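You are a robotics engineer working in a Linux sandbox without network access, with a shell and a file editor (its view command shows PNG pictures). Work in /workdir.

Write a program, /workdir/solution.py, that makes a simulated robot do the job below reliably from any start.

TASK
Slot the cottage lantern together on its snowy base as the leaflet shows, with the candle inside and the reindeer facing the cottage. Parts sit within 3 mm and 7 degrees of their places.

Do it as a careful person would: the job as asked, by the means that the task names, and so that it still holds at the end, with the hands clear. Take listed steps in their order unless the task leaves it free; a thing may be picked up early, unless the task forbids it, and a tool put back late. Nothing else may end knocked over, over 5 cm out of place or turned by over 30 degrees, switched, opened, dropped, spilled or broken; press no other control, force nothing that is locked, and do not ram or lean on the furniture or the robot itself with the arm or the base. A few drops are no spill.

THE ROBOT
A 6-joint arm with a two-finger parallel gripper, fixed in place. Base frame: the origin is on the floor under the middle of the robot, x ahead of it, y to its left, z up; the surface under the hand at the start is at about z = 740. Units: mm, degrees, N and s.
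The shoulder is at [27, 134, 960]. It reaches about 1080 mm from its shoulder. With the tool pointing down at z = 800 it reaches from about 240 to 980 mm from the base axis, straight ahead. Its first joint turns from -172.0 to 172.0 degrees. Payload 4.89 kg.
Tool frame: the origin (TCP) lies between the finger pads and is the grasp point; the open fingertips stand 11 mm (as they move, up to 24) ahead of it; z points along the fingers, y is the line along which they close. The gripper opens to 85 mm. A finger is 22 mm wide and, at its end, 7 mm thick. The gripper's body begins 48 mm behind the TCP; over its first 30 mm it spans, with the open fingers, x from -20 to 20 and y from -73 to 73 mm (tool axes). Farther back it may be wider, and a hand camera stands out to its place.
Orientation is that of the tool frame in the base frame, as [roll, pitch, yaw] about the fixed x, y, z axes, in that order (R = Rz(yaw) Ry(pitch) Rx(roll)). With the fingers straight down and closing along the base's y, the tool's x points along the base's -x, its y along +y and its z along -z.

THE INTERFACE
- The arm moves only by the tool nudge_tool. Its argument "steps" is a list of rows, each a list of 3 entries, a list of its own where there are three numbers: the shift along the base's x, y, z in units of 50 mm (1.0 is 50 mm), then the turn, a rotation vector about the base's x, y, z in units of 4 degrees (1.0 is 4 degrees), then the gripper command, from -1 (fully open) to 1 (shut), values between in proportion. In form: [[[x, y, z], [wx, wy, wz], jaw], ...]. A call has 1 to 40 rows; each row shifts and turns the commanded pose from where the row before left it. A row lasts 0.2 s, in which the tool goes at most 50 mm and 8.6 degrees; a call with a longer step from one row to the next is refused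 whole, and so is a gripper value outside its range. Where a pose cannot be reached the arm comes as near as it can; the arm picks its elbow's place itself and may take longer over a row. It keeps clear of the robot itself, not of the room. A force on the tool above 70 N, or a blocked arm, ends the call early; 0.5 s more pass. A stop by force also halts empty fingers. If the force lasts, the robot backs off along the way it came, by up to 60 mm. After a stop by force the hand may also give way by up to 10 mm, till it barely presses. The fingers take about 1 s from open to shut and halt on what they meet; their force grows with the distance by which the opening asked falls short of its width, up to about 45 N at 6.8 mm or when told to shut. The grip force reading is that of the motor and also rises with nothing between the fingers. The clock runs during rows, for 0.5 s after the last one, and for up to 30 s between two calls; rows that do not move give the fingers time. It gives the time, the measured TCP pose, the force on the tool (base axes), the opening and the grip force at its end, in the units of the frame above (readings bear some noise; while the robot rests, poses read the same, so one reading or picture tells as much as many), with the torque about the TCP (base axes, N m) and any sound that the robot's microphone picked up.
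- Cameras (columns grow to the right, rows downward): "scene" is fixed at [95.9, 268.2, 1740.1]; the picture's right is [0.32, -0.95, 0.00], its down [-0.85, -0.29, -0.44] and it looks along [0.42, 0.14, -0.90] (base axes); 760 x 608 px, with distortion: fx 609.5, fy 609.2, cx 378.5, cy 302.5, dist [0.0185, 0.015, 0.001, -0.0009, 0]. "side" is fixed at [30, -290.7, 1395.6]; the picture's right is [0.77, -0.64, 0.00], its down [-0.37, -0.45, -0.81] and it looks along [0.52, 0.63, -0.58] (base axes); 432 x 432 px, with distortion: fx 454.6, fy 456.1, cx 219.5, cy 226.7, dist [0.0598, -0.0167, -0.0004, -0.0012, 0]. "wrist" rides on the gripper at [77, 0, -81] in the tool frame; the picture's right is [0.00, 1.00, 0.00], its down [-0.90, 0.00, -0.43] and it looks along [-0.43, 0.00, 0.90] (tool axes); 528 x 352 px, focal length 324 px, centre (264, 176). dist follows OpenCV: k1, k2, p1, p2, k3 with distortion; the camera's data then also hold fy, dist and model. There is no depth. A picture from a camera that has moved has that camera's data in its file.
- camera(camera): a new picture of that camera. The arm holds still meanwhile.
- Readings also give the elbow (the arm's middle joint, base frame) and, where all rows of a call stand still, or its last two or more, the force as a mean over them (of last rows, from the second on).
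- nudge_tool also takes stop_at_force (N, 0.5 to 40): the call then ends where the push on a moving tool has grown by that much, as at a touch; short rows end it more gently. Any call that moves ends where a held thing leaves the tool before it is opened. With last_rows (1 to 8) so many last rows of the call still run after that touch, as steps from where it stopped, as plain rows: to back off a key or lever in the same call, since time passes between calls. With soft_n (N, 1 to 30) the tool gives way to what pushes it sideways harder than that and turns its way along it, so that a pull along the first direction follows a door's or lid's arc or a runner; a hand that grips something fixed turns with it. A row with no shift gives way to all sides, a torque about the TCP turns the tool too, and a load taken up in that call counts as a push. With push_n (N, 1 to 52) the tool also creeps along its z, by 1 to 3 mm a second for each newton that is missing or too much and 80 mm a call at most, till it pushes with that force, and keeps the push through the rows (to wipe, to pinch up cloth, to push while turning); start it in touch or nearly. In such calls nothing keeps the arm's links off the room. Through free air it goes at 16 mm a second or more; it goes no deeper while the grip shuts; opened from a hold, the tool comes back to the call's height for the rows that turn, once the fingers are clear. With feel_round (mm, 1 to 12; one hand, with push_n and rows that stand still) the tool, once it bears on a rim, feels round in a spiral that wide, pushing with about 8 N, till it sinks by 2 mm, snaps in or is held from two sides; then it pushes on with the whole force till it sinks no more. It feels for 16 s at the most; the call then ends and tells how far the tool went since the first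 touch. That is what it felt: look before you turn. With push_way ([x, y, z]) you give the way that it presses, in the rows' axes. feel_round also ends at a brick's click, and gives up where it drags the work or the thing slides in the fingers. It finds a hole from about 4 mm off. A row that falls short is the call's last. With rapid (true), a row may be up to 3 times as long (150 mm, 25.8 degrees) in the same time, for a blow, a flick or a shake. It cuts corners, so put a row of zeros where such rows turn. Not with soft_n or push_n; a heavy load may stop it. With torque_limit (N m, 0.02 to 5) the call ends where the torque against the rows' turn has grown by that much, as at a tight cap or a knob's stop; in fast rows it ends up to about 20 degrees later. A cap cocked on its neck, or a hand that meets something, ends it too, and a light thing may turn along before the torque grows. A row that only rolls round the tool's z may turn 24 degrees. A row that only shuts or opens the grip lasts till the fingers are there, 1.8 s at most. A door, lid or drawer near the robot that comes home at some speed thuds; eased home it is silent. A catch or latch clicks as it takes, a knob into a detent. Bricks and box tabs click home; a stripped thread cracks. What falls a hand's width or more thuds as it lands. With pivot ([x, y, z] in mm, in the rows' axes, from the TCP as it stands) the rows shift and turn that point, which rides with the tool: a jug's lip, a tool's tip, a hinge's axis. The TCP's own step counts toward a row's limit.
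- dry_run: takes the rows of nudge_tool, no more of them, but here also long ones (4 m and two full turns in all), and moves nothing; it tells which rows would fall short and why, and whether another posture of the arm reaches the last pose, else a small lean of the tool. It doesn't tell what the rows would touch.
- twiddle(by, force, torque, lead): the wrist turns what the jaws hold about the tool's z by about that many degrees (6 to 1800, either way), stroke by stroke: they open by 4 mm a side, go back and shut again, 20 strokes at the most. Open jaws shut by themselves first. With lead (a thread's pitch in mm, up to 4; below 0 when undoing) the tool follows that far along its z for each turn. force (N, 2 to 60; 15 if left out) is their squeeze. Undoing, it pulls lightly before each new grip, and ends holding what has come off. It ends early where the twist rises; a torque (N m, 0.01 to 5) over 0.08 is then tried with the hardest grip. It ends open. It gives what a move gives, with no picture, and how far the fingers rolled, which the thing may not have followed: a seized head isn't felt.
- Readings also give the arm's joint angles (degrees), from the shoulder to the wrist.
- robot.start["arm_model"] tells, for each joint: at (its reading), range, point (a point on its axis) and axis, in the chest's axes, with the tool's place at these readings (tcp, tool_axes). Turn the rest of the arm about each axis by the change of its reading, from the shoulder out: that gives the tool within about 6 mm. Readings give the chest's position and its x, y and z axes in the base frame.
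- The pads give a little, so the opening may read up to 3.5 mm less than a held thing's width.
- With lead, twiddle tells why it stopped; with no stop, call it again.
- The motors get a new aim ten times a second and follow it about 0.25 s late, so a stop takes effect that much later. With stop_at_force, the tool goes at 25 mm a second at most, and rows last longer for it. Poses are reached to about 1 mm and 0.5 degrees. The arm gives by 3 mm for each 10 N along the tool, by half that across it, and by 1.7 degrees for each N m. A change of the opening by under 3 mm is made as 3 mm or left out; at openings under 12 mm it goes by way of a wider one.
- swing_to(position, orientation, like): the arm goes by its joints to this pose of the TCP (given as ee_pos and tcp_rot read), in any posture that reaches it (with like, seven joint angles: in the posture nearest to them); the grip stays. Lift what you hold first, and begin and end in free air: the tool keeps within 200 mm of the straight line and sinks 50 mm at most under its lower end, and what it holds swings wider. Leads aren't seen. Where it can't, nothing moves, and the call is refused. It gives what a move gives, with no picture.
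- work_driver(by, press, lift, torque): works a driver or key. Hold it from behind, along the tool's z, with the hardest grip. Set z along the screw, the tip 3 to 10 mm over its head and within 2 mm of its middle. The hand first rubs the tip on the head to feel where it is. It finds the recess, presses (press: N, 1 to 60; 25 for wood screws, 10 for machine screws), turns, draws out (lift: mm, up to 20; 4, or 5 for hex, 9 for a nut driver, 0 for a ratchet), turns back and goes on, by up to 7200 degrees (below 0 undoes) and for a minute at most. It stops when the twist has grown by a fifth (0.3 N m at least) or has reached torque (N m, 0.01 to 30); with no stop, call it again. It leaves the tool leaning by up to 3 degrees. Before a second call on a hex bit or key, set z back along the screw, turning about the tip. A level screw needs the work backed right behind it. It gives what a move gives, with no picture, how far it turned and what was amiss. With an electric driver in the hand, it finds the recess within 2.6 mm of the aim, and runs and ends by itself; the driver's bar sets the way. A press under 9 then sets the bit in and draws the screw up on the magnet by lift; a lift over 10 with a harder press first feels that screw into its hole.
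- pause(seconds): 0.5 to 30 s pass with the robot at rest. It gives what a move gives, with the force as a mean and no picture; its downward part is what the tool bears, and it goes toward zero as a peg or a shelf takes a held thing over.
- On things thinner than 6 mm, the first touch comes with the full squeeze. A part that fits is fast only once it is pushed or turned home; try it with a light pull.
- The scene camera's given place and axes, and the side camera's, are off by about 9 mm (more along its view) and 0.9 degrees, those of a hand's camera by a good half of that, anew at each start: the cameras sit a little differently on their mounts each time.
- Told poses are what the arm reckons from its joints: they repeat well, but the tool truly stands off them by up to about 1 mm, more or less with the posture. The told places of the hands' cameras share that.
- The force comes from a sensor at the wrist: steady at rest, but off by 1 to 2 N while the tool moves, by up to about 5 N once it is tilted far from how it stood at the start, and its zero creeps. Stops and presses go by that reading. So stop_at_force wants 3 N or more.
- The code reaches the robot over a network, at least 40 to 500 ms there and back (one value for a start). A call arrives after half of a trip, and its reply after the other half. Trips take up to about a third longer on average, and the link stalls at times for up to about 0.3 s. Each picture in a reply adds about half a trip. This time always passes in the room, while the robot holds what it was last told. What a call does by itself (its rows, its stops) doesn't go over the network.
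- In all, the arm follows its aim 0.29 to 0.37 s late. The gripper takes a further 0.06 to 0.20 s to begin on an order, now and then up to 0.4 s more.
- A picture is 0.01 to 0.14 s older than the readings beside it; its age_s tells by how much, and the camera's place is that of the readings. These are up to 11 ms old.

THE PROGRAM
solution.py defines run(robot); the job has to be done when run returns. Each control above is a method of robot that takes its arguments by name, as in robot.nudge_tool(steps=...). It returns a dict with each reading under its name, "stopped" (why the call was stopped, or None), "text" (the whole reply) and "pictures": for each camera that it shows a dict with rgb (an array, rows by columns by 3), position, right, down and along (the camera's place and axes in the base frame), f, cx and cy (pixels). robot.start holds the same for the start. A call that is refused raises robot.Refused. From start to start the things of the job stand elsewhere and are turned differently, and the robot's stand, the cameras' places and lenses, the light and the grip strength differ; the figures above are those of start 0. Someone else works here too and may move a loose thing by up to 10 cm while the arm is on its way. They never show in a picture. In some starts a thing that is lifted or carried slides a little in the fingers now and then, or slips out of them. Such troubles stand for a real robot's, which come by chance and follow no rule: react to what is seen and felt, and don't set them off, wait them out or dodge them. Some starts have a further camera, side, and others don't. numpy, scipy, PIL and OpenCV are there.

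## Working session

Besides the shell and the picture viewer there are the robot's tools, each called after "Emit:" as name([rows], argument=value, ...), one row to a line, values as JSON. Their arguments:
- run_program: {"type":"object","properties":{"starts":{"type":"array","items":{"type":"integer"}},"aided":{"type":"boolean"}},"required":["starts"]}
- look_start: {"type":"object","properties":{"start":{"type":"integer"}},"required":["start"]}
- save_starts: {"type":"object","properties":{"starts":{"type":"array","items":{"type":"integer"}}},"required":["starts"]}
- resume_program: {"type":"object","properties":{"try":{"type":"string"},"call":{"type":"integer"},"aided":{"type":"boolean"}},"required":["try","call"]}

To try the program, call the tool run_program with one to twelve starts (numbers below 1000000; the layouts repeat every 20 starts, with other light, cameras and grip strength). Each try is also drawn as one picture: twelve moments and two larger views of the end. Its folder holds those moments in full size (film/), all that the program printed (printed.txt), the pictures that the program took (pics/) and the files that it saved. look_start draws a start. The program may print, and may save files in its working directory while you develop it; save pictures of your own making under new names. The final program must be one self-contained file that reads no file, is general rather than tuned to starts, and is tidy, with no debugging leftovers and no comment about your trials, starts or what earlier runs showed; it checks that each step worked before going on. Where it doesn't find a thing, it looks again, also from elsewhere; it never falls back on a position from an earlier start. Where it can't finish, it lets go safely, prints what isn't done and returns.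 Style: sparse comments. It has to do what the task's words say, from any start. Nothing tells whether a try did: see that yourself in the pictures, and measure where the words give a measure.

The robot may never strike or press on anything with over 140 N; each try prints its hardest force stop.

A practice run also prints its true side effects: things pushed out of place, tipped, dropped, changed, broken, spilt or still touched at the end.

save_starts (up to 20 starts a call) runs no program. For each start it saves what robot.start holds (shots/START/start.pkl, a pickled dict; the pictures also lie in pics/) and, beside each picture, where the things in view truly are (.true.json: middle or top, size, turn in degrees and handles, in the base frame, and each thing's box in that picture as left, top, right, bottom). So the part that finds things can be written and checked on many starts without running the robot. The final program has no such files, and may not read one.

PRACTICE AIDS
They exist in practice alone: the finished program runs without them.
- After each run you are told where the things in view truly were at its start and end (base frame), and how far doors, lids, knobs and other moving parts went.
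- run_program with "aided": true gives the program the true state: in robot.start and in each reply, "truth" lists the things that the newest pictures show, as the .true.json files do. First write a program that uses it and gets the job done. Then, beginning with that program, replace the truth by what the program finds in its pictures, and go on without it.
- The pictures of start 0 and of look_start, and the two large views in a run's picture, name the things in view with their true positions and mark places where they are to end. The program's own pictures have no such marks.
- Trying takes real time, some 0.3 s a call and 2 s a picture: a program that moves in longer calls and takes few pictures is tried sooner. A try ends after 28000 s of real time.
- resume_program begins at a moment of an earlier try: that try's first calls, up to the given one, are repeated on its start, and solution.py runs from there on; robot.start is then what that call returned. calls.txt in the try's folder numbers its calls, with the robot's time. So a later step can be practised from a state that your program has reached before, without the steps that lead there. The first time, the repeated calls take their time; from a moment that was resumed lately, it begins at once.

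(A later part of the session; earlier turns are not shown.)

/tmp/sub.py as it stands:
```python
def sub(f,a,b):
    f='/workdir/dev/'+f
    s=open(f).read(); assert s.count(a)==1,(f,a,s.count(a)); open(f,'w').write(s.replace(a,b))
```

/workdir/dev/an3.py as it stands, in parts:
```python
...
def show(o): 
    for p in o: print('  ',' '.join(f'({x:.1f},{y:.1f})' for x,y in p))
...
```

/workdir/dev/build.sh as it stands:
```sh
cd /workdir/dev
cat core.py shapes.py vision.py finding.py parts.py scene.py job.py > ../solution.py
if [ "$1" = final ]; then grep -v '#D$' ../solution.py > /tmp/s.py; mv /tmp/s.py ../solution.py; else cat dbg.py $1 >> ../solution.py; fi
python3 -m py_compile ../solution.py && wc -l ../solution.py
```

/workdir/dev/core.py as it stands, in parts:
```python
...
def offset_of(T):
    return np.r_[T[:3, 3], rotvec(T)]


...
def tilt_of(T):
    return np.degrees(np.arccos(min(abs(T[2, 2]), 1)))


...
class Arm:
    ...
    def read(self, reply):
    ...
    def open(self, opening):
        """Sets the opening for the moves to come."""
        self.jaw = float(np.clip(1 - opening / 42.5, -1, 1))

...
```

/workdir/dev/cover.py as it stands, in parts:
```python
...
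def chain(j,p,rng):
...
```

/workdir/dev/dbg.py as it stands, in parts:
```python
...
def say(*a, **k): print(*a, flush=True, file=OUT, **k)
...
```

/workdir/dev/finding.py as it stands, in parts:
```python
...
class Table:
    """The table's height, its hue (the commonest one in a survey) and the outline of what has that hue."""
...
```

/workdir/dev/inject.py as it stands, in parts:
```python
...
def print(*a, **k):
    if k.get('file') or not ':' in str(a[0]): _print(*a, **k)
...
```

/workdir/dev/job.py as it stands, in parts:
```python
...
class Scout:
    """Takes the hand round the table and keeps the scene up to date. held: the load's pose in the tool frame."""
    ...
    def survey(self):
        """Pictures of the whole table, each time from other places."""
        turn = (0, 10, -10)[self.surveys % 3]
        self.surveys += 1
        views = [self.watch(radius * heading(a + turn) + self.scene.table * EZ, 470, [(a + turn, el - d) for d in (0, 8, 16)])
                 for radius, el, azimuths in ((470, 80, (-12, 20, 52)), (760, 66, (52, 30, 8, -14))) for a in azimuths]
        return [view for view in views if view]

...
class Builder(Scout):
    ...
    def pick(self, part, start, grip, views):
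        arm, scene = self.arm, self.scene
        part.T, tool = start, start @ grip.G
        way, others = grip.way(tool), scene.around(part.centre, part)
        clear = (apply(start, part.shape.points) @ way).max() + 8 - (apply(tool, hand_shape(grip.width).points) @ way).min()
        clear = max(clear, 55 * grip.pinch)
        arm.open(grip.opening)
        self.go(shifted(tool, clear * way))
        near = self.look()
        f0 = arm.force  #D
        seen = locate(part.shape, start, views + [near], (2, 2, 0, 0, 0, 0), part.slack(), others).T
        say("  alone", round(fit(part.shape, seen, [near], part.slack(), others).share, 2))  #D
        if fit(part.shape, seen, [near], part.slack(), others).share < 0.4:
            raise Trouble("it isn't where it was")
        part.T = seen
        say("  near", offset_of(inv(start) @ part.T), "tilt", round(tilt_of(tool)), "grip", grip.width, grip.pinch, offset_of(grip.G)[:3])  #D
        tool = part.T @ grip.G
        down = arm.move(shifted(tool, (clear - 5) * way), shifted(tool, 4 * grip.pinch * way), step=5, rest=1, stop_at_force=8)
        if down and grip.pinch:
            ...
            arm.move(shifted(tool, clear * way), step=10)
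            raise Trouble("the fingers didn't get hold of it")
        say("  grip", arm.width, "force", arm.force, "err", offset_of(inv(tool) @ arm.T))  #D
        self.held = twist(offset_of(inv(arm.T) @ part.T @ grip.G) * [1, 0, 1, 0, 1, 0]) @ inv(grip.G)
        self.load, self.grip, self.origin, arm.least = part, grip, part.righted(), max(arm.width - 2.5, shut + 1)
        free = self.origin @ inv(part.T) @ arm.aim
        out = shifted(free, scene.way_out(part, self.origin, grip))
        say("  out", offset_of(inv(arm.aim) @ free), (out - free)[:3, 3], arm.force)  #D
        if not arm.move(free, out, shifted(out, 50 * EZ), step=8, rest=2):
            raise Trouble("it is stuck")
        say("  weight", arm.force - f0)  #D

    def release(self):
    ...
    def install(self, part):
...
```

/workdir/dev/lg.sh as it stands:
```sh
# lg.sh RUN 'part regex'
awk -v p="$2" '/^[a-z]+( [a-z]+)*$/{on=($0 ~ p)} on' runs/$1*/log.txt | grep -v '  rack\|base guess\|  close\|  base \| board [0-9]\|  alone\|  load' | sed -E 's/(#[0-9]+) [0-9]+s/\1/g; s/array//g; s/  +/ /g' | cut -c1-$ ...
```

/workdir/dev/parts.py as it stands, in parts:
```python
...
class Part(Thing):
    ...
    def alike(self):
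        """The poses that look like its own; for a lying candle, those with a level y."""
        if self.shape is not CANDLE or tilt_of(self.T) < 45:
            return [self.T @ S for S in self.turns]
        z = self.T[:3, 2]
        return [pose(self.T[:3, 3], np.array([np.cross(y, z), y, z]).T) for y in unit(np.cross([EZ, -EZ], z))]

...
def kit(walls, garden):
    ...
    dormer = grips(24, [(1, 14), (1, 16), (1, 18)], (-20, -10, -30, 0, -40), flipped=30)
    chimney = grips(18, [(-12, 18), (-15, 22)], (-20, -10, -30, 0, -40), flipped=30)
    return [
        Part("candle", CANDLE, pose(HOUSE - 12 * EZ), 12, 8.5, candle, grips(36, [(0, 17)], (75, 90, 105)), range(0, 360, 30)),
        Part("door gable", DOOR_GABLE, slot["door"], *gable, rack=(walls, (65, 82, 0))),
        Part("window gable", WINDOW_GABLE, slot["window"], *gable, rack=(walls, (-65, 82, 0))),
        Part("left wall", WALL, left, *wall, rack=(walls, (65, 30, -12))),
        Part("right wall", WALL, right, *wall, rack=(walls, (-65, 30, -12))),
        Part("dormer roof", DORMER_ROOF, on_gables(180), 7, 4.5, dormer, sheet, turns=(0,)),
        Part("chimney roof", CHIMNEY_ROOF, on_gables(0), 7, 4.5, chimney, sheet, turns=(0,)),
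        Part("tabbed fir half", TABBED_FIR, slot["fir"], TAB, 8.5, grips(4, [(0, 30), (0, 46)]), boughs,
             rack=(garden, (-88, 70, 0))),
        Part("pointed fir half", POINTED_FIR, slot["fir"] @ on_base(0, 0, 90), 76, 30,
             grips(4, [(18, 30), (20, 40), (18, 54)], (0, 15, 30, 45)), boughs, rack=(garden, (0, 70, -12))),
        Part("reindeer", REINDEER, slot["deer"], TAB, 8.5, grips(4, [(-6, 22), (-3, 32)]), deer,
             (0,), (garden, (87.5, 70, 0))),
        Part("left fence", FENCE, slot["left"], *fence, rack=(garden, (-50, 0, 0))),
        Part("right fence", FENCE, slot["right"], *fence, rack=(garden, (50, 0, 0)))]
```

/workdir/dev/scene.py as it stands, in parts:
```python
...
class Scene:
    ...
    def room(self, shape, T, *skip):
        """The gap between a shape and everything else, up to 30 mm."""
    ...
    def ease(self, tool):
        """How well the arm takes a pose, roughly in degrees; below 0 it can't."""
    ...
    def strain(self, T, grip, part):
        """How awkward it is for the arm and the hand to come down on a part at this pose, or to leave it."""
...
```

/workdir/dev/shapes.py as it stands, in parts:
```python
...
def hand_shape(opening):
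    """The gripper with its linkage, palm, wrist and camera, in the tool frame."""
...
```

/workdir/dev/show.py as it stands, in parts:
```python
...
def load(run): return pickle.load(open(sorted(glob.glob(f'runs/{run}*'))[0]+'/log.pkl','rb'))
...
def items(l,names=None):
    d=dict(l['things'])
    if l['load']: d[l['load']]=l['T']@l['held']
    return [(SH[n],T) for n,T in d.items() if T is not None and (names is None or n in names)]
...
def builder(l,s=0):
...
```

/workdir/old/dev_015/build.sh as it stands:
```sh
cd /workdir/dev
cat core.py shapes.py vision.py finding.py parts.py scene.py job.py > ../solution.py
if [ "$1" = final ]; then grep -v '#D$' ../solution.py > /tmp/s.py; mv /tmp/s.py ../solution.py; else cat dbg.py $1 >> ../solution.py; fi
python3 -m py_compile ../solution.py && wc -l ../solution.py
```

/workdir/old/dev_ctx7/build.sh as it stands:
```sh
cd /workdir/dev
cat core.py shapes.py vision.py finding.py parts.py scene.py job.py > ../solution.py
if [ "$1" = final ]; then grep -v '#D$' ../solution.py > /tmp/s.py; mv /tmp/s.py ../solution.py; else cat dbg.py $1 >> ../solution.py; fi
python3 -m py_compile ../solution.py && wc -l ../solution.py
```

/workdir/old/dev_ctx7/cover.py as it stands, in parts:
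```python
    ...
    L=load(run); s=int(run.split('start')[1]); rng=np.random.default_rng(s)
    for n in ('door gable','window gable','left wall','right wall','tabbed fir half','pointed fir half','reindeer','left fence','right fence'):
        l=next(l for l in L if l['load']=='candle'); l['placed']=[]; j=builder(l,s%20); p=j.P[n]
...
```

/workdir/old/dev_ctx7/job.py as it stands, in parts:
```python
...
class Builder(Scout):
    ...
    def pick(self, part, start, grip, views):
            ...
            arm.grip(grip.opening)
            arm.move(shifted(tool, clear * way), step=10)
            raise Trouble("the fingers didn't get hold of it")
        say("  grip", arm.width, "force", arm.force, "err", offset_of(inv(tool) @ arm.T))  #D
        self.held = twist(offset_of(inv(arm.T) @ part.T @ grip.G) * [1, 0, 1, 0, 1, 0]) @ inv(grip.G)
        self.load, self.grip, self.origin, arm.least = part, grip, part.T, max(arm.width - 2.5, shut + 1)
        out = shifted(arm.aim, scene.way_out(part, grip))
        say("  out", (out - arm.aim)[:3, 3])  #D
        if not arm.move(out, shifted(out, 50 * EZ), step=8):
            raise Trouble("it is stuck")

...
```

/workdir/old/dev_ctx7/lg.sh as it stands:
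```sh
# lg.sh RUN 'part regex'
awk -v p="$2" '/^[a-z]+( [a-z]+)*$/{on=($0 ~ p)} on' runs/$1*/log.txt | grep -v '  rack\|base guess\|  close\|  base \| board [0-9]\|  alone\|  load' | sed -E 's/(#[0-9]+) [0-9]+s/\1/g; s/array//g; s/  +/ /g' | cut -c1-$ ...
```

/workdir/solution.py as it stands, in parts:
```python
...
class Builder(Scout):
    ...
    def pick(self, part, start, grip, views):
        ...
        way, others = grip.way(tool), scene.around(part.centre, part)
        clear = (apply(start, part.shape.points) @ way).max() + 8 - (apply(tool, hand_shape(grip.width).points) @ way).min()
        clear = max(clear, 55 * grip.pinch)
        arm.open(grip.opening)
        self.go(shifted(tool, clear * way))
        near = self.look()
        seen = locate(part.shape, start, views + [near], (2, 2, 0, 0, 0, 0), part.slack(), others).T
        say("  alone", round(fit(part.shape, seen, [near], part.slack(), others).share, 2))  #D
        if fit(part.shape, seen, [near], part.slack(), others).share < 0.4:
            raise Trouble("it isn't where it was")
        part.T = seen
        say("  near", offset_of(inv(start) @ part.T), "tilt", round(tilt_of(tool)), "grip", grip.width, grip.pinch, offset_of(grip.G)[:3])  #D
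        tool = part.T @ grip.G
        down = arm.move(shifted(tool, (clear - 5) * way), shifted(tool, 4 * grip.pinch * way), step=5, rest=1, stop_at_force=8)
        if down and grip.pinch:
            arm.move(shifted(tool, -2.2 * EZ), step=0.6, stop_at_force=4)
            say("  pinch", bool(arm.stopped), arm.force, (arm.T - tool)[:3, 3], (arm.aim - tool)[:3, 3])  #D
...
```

```bash
cd /workdir; cat > /tmp/v1.py <<'E'
exec(open('/workdir/dev/cover.py').read())
rng=np.random.default_rng(0)
for run,name in (('014_start9','dormer roof'),('018_start14','right wall')):
    L=load(run); l=next(l for l in L if l.get('tag')=='sight'); l['placed']=[]; j=builder(l,int(run.split('start')[1])); p=j.P[name]; sc=j.scene
    for q in sc.parts[:sc.parts.index(p)]: q.placed,q.T=True,sc.base.T@q.place
    print(run,offset_of(p.T),offset_of(sc.base.T),[(n,offset_of(j.P[n].T)) for n in('dormer roof','chimney roof')])
    for g in p.holds[:16]:
        print('  ',round(tilt_of(p.T@g.G)),round(min(sc.strain(T,g,p) for T in p.alike()),1),round(sc.room(hand_shape(g.opening),p.T@g.G,p),1),round(sc.ease(p.T@g.G)),'|',round(min(sc.strain(sc.base.T@p.place@S,g,p) for S in p.turns),1))
    print(chain(j,p,rng))
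E
OMP_NUM_THREADS=1 python3 /tmp/v1.py; bash dev/lg.sh 018_start14 'right wall' 130 | head; bash dev/lg.sh 014_start9 'dormer' 130 | head
```

```text
014_start9 [832.6 162.6 764.2 120.6  82.7 -46.5] [463.4 347.2 755.9   0.    0.  -80.6] [('dormer roof', array([832.6, 162.6, 764.2, 120.6,  82.7, -46.5])), ('chimney roof', array([403.2, 584.1, 752.1,  -0.4, -10.9,  -4.6]))]
   64 inf -168.4 -75 | 5.0
   64 inf -168.4 -75 | 5.0
   54 inf -208.6 -94 | 8.7
   54 inf -208.6 -94 | 8.7
   74 inf -122.7 -53 | 1.8
   74 inf -124.8 -53 | 1.8
   44 inf -242.0 -111 | 5.8
   44 inf -242.0 -111 | 5.8
   84 inf -73.1 -32 | 2.7
   84 inf -110.9 -32 | 2.7
   64 inf -169.9 -76 | 2.9
   64 inf -169.9 -76 | 2.9
   54 inf -210.0 -95 | 4.4
   54 inf -210.0 -95 | 4.4
   74 inf -124.2 -55 | 0.3
   74 inf -126.3 -55 | 0.3
(True, 'r27/4>F24 1s')
018_start14 [675.8 663.7 743.5   0.1  -0.  -93.2] [598.9 218.5 756.6   0.    0.    2.7] [('dormer roof', array([597.5, 653.3, 759.6,  -0.2,  -0.1, 150.5])), ('chimney roof', array([586.3, 536.6, 759.7,   0.2,   0.1, -93.1]))]
   0 inf 6.7 7 | 3.9
   0 inf 6.7 7 | 3.9
   15 0.0 7.2 30 | inf
   15 0.0 7.2 30 | inf
   15 0.0 4.7 -99 | inf
   15 0.0 4.7 -99 | inf
   30 0.0 6.2 41 | inf
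   30 0.0 6.2 41 | inf
   30 0.0 3.5 -99 | inf
   30 0.0 3.5 -99 | inf
   45 0.0 5.5 15 | inf
   45 0.0 5.5 15 | inf
   45 0.0 4.5 -99 | inf
   45 0.0 4.5 -99 | inf
   0 inf 13.7 7 | 0.0
   0 inf 13.7 7 | 0.0
(True, 's0/4>F4 2s')
right wall
#42 sight 0.86 388 [-0.3 0.2 0.4 -0.1 0.2 0.3]
 near [ 0.3 -0.7 0.4 -0.3 -0.1 -0.2] tilt 15 grip 4 False [ 3.2 0. 47. ]
 grip 3.8 force [ 0.5 -0.3 1. ] err [-0.4 -0. -0. -0.3 -0.2 0. ]
 out [ 0.1 -0. 16. ]
#44 rest 4 True (([668.5, 533.9, 744.5, 0.1, -0. , -93.2]), 15)
INJECT right wall 20 31
TROUBLE right wall it slipped out of the fingers
#45 #46 #47 spot [666. 348. 748.6] right wall 0.91/1248
 found right wall [693.7 372.3 742.8 83.9 -39.9 -39.4] 90 ('err', ([ 0. , -1.2, 0.6]), 90)
dormer roof
#48 sight 0.64 242 [ 8.4 2. -4.1 -1. -12.1 5.2]
TROUBLE dormer roof no grip reaches it
#49 sight 0.27 196 [1.3 0.6 6.3 5.9 9.5 0. ]
#50 sight 0.32 415 [ 6.9 -8.2 1.5 -1.5 11.3 4.5]
#51 #52 spot [849. 270. 747.9] dormer roof 0.27/169
 spot [835.7 164.3 747.9] dormer roof 0.41/399
 spot [835.7 164.3 792.9] dormer roof 0.33/356
 spot [835.7 164.3 832.9] dormer roof 0.29/401
#61 spot [852. 228. 747.9] dormer roof 0.69/210
```

```bash
cd /workdir; cat > dev/resume.py <<'E'
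# resume.py RUN PIC 'part,part' [extra code]  -> dev/x5.py ; prints the call number
exec(open('/workdir/dev/show.py').read())
run,i,names=sys.argv[1],int(sys.argv[2]),sys.argv[3].split(',')
l=load(run)[i]
calls=[x.split() for x in open(glob.glob(f'runs/{run}*')[0]+'/calls.txt') if 'camera' in x]
print('call',calls[i])
st=dict(things={k:None if v is None else v.tolist() for k,v in l['things'].items()},placed=l['placed'],mount=l['mount'].tolist(),lens=l['lens'].tolist(),table=float(l['table']))
open('dev/x5.py','w').write(f'''
ST = {st!r}
_init = Scout.__init__
def init(self, robot):
    if 'arm_model' not in robot.start: robot.start.update(MODEL)
    _init(self, robot)
MODEL = { {k:np.array(v).tolist() if k!='arm_model' else {a:np.array(b).tolist() for a,b in v.items()} for k,v in pickle.load(open(f"shots/{int(run.split('start')[1])%20}/start.pkl",'rb')).items() if k in ('arm_model','chest position','chest axes')} !r}
Scout.__init__ = init
def build(self):
    sc = self.scene; self.mount[:] = ST['mount']; self.lens = np.array(ST['lens']); self.pictures = 50; sc.table = ST['table']; self.calibrated = True
    for t in sc.things: t.T = None if ST['things'][t.name] is None else np.array(ST['things'][t.name])
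    for p in sc.parts: p.placed = p.name in ST['placed']
    sc.top = type('t', (), dict(outline=np.array([[290, -420], [1080, 860]])))
    sc.top = Table(self.survey(), sc.table)
    for p in sc.parts:
        if p.name in {names!r}: say('\\n' + p.name); self.install(p)
Builder.build = build
'''+(sys.argv[4] if len(sys.argv)>4 else '')+'\n')
E
python3 dev/resume.py 021_start7 60 'left wall,right wall' 'Part.righted = lambda self: self.T' && bash dev/build.sh x5.py
```

```text
call ['270', '564.2', 's', 'camera']
1769 ../solution.py
```

Emit:
resume_program(try="021_start7", call=270, aided=true)

```text
start 7: the program ran to its end; ended at 692 s after 80 calls; force stops 0; side effects: none; picture: runs/022_start7/film.png
truly, at the start (base frame, mm): snowy base middle [625.0, 182.0, 748.0], turned 156.0 degrees; battery candle middle [860.0, -172.0, 758.0], turned 92.0 degrees; door gable middle [782.0, 492.0, 796.0], turned -82.0 degrees; window gable middle [764.0, 620.0, 796.0], turned -82.0 degrees; side wall middle [712.0, 613.0, 772.0], turned -82.0 degrees; side wall middle [730.0, 484.0, 772.0], turned -82.0 degrees; dormer roof middle [603.0, 583.0, 766.0], turned -126.0 degrees; chimney roof middle [649.0, 472.0, 772.0], turned -82.0 degrees; tabbed fir half middle [760.0, -3.0, 787.0], turned -88.0 degrees; pointed fir half middle [762.0, -91.0, 789.0], turned -88.0 degrees; reindeer middle [764.0, -176.0, 783.0], turned -88.0 degrees; picket fence middle [691.0, -43.0, 764.0], turned -88.0 degrees; picket fence middle [693.0, -143.0, 764.0], turned -88.0 degrees; garden board middle [692.0, -93.0, 747.0], turned -88.0 degrees
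truly, at the end (base frame, mm): snowy base middle [625.0, 182.0, 748.0], turned 156.0 degrees; battery candle middle [648.0, 152.0, 770.0], turned 48.0 degrees; door gable middle [660.0, 181.0, 797.0], turned -24.0 degrees; window gable middle [634.0, 123.0, 797.0], turned 157.0 degrees; side wall middle [612.0, 167.0, 786.0], turned -114.0 degrees; side wall middle [682.0, 137.0, 786.0], turned -114.0 degrees; dormer roof middle [602.0, 583.0, 766.0], turned -126.0 degrees; chimney roof middle [648.0, 472.0, 772.0], turned -82.0 degrees; tabbed fir half middle [760.0, -3.0, 787.0], turned -88.0 degrees; pointed fir half middle [762.0, -91.0, 789.0], turned -88.0 degrees; reindeer middle [764.0, -176.0, 783.0], turned -88.0 degrees; picket fence middle [691.0, -43.0, 764.0], turned -88.0 degrees; picket fence middle [693.0, -143.0, 764.0], turned -88.0 degrees; garden board middle [692.0, -93.0, 747.0], turned -88.0 degrees; wall board middle [691.0, 545.0, 747.0], turned -82.0 degrees
placed 5 clock 690
```

```bash
cd /workdir; bash dev/lg.sh 022_start7 'wall' 150; grep -B2 -A8 "#55 " runs/021_start7/log.txt | cut -c1-150
```

```text
left wall
#7 sight 0.88 346 [-0.2 0.5 0.1 3.9 -0.3 -0. ]
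 near [ 1.1 -1.2 1.2 -0.3 -0.1 -0. ] tilt 4 grip 4 False [ 0. 0. 54.4]
 grip 3.8 force [2.8 0.8 0.1] err [-0.7 1. -0.9 -0.1 -0.1 0.1]
 out [ 0. -0. 0. 0. 0. -0.] [-1. -0.1 16. ] [2.8 0.8 0.1]
 weight [-0.1 -0.7 -1.6]
 seat (0, 0) [ 0.4 0.4 67.2 0.3 0.1 -0. ] -> [ 0.2 1.1 0.4 0.4 -0.1 -0. ] F [ 0.2 4. 11.4] False
 sight 0.68 284 [-0.7 0.7 -0.1 0.1 0. -0.1]

right wall
#12 sight 0.87 379 [-0.3 0. 0.2 0.1 -0.1 -0.1]
 near [ 0.2 -0.2 0.4 0.3 -0. -0.1] tilt 0 grip 4 False [ 0. 0. 54.4]
 grip 3.8 force [0.6 1.3 0.4] err [ 0.6 0.1 0.3 -0.1 0.1 -0. ]
 out [0. 0. 0. 0. 0. 0.] [-0.1 -0. 16. ] [0.6 1.3 0.4]
 weight [ 0.4 -0.4 -0.3]
 seat (0, 0) [ 0. 0.9 69.2 0.1 -0.1 -0.2] -> [-0. 1.1 0.4 0.2 0. -0.1] F [0.4 2.1 5.6] False
 sight 0.85 360 [ 0. 0.9 0.2 0.4 0.1 -0.1]
  found window gable [778.8 553.8 763.2  52.5 -24.6 -48.4] 56 ('err', array([-0.1,  0.5,  0.3]), 56)
#54 509s   sight 0.83 535 [ 0.1  0.4  0.5  0.1  0.1 -0.2]
#55 514s   sight 0.82 1109 [-0.  -0.2 -0.6  0.2 -0.1  0.1]
#56 519s   alone 0.85
  near [ 0.1 -0.1  0.  -0.1 -0.   0. ] tilt 6 grip 56.4 True [ 0.  17.3 83.4]
  pinch False [1.3 1.3 0.8] [-0.5 -0.6 -1.6] [ 0.   0.  -2.2]
  grip 57.0 force [0.9 1.5 2.5] err [ 0.9 -0.2  1.3  0.   0.   0.2]
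  out [15.  0.  8.]
#57 537s   load 0.82 253 [ 1.1  0.1 -1.6  0.2  0.3 -0.2]
  base 0.98 266 [ 0.   0.1 -0.   0.   0.   0. ]
#58 542s   load 0.81 259 [-0.2  0.   0.2  0.1 -0.1  0. ]
```

```bash
cd /workdir; python3 dev/resume.py 021_start7 60 'left wall' '
Part.righted = lambda self: self.T
_locate = locate
def locate(shape, T, views, spans, sigma, others=()):
    m = _locate(shape, T, views, spans, sigma, others)
    if tuple(spans) == (2, 2, 0, 0, 0, 0):
        lean = np.degrees(np.arcsin(m.T[2, 1])); m.T = m.T @ pose(25 * EZ) @ pose(R=rot(EX * (np.sign(lean) * 6.2 - lean))) @ pose(-25 * EZ)
    return m
_fit = fit
def put(self, *a):
    self.arm.read(self.robot.pause(seconds=1)); say("paused", self.arm.force); say([t for t in self.robot.camera(camera="scene")["truth"] if "board" in t["name"]]); raise SystemExit
Builder.put = put
' && bash dev/build.sh x5.py; sed -i 's/others).share < 0.4:/others).share < 0.0:/' solution.py
```

```text
call ['270', '564.2', 's', 'camera']
1781 ../solution.py
```

Emit:
resume_program(try="021_start7", call=270, aided=true)

```text
start 7: the program ran to its end; ended at 614 s after 36 calls; force stops 0; side effects: cottage side is still touched; picture: runs/023_start7/film.png
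truly, at the start (base frame, mm): snowy base middle [625.0, 182.0, 748.0], turned 156.0 degrees; battery candle middle [860.0, -172.0, 758.0], turned 92.0 degrees; door gable middle [782.0, 492.0, 796.0], turned -82.0 degrees; window gable middle [764.0, 620.0, 796.0], turned -82.0 degrees; side wall middle [712.0, 613.0, 772.0], turned -82.0 degrees; side wall middle [730.0, 484.0, 772.0], turned -82.0 degrees; dormer roof middle [603.0, 583.0, 766.0], turned -126.0 degrees; chimney roof middle [649.0, 472.0, 772.0], turned -82.0 degrees; tabbed fir half middle [760.0, -3.0, 787.0], turned -88.0 degrees; pointed fir half middle [762.0, -91.0, 789.0], turned -88.0 degrees; reindeer middle [764.0, -176.0, 783.0], turned -88.0 degrees; picket fence middle [691.0, -43.0, 764.0], turned -88.0 degrees; picket fence middle [693.0, -143.0, 764.0], turned -88.0 degrees; garden board middle [692.0, -93.0, 747.0], turned -88.0 degrees
truly, at the end (base frame, mm): snowy base middle [625.0, 182.0, 748.0], turned 156.0 degrees; battery candle middle [647.0, 152.0, 770.0], turned 48.0 degrees; door gable middle [660.0, 182.0, 797.0], turned -24.0 degrees; window gable middle [633.0, 123.0, 797.0], turned 156.0 degrees; side wall middle [714.0, 613.0, 790.0], turned -84.0 degrees; side wall middle [725.0, 484.0, 838.0], turned -82.0 degrees; dormer roof middle [604.0, 585.0, 788.0], turned -129.0 degrees; chimney roof middle [647.0, 478.0, 825.0], turned -84.0 degrees; tabbed fir half middle [760.0, -3.0, 787.0], turned -88.0 degrees; pointed fir half middle [762.0, -91.0, 789.0], turned -88.0 degrees; reindeer middle [764.0, -176.0, 783.0], turned -88.0 degrees; picket fence middle [691.0, -43.0, 764.0], turned -88.0 degrees; picket fence middle [693.0, -143.0, 764.0], turned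 -88.0 degrees; wall board middle [692.0, 540.0, 784.0], turned -84.0 degrees; cottage lantern leaflet middle [1006.0, 246.0, 873.0], turned -90.0 degrees
placed 3 clock 614
```

```bash
cd /workdir; tail -8 runs/023*/log.txt | cut -c1-700
```

```text
#7 597s   sight 0.88 352 [-0.2  0.6  0.1  4.  -0.2  0. ]
#8 604s   alone 0.8
  near [ 0.9  0.   1.1  2.1 -0.1 -0. ] tilt 4 grip 4 False [ 0.   0.  54.4]
  grip 3.8 force [3.7 1.2 1. ] err [ 0.1  0.3 -0.4  0.5 -0.   0.1]
  out [-0.  0.  0.  0. -0. -0.] [-1.7 -0.2 15.9] [3.7 1.2 1. ]
  weight [-0.7  0.9 -4.3]
paused [ 0.6  1.7 -3.2]
[{'name': 'wall board', 'centre': [692.0, 541.0, 784.0], 'size': [270.0, 220.0, 15.0], 'yaw': -84.0, 'tilt': 15, 'foot_top_z': [740.0, 827.0]}]
```

```bash
cd /workdir; sed -i '/^Part.righted = lambda/d' solution.py; grep -c righted solution.py
```

```text
2
```

Emit:
resume_program(try="021_start7", call=270, aided=true)

```text
start 7: the program ran to its end; ended at 611 s after 33 calls; force stops 0; side effects: cottage side is still touched; picture: runs/024_start7/film.png
truly, at the start (base frame, mm): snowy base middle [625.0, 182.0, 748.0], turned 156.0 degrees; battery candle middle [860.0, -172.0, 758.0], turned 92.0 degrees; door gable middle [782.0, 492.0, 796.0], turned -82.0 degrees; window gable middle [764.0, 620.0, 796.0], turned -82.0 degrees; side wall middle [712.0, 613.0, 772.0], turned -82.0 degrees; side wall middle [730.0, 484.0, 772.0], turned -82.0 degrees; dormer roof middle [603.0, 583.0, 766.0], turned -126.0 degrees; chimney roof middle [649.0, 472.0, 772.0], turned -82.0 degrees; tabbed fir half middle [760.0, -3.0, 787.0], turned -88.0 degrees; pointed fir half middle [762.0, -91.0, 789.0], turned -88.0 degrees; reindeer middle [764.0, -176.0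, 783.0], turned -88.0 degrees; picket fence middle [691.0, -43.0, 764.0], turned -88.0 degrees; picket fence middle [693.0, -143.0, 764.0], turned -88.0 degrees; garden board middle [692.0, -93.0, 747.0], turned -88.0 degrees
truly, at the end (base frame, mm): snowy base middle [625.0, 182.0, 748.0], turned 156.0 degrees; battery candle middle [647.0, 152.0, 770.0], turned 48.0 degrees; door gable middle [660.0, 182.0, 797.0], turned -24.0 degrees; window gable middle [633.0, 123.0, 797.0], turned 156.0 degrees; side wall middle [713.0, 613.0, 772.0], turned -82.0 degrees; side wall middle [731.0, 485.0, 839.0], turned -82.0 degrees; dormer roof middle [603.0, 583.0, 766.0], turned -126.0 degrees; chimney roof middle [650.0, 472.0, 772.0], turned -82.0 degrees; tabbed fir half middle [760.0, -3.0, 787.0], turned -88.0 degrees; pointed fir half middle [762.0, -91.0, 789.0], turned -88.0 degrees; reindeer middle [764.0, -176.0, 783.0], turned -88.0 degrees; picket fence middle [691.0, -43.0, 764.0], turned -88.0 degrees; picket fence middle [693.0, -143.0, 764.0], turned -88.0 degrees; wall board middle [692.0, 545.0, 747.0], turned -82.0 degrees; cottage lantern leaflet middle [1006.0, 246.0, 873.0], turned -90.0 degrees
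placed 3 clock 610
```

```bash
cd /workdir; tail -7 runs/024*/log.txt | cut -c1-700
```

```text
#8 601s   alone 0.7
  near [0.2 0.9 1.3 2.5 0.2 0.1] tilt 4 grip 4 False [ 0.   0.  54.4]
  grip 3.8 force [0.1 1.4 0.1] err [-0.4  0.5 -1.   0.5 -0.2  0.2]
  out [ 0.   5.6  0.3  6.2  0.  -0. ] [ 0.  0. 16.] [0.1 1.4 0.1]
  weight [-0.1  0.  -0.6]
paused [ 0.7  0.7 -0.2]
[{'name': 'wall board', 'centre': [692.0, 545.0, 747.0], 'size': [270.0, 220.0, 15.0], 'yaw': -82.0, 'tilt': 0, 'foot_top_z': [740.0, 755.0]}]
```

```bash
cd /workdir/dev; python3 - <<'E'
exec(open('/tmp/sub.py').read())
sub('job.py','step=8, rest=2):','step=8):')
sub('job.py','''        say("  weight", arm.force - f0)  #D
''','')
sub('job.py','''        f0 = arm.force  #D
''','')
E
cd ..; bash dev/build.sh
```

```text
1749 ../solution.py
```

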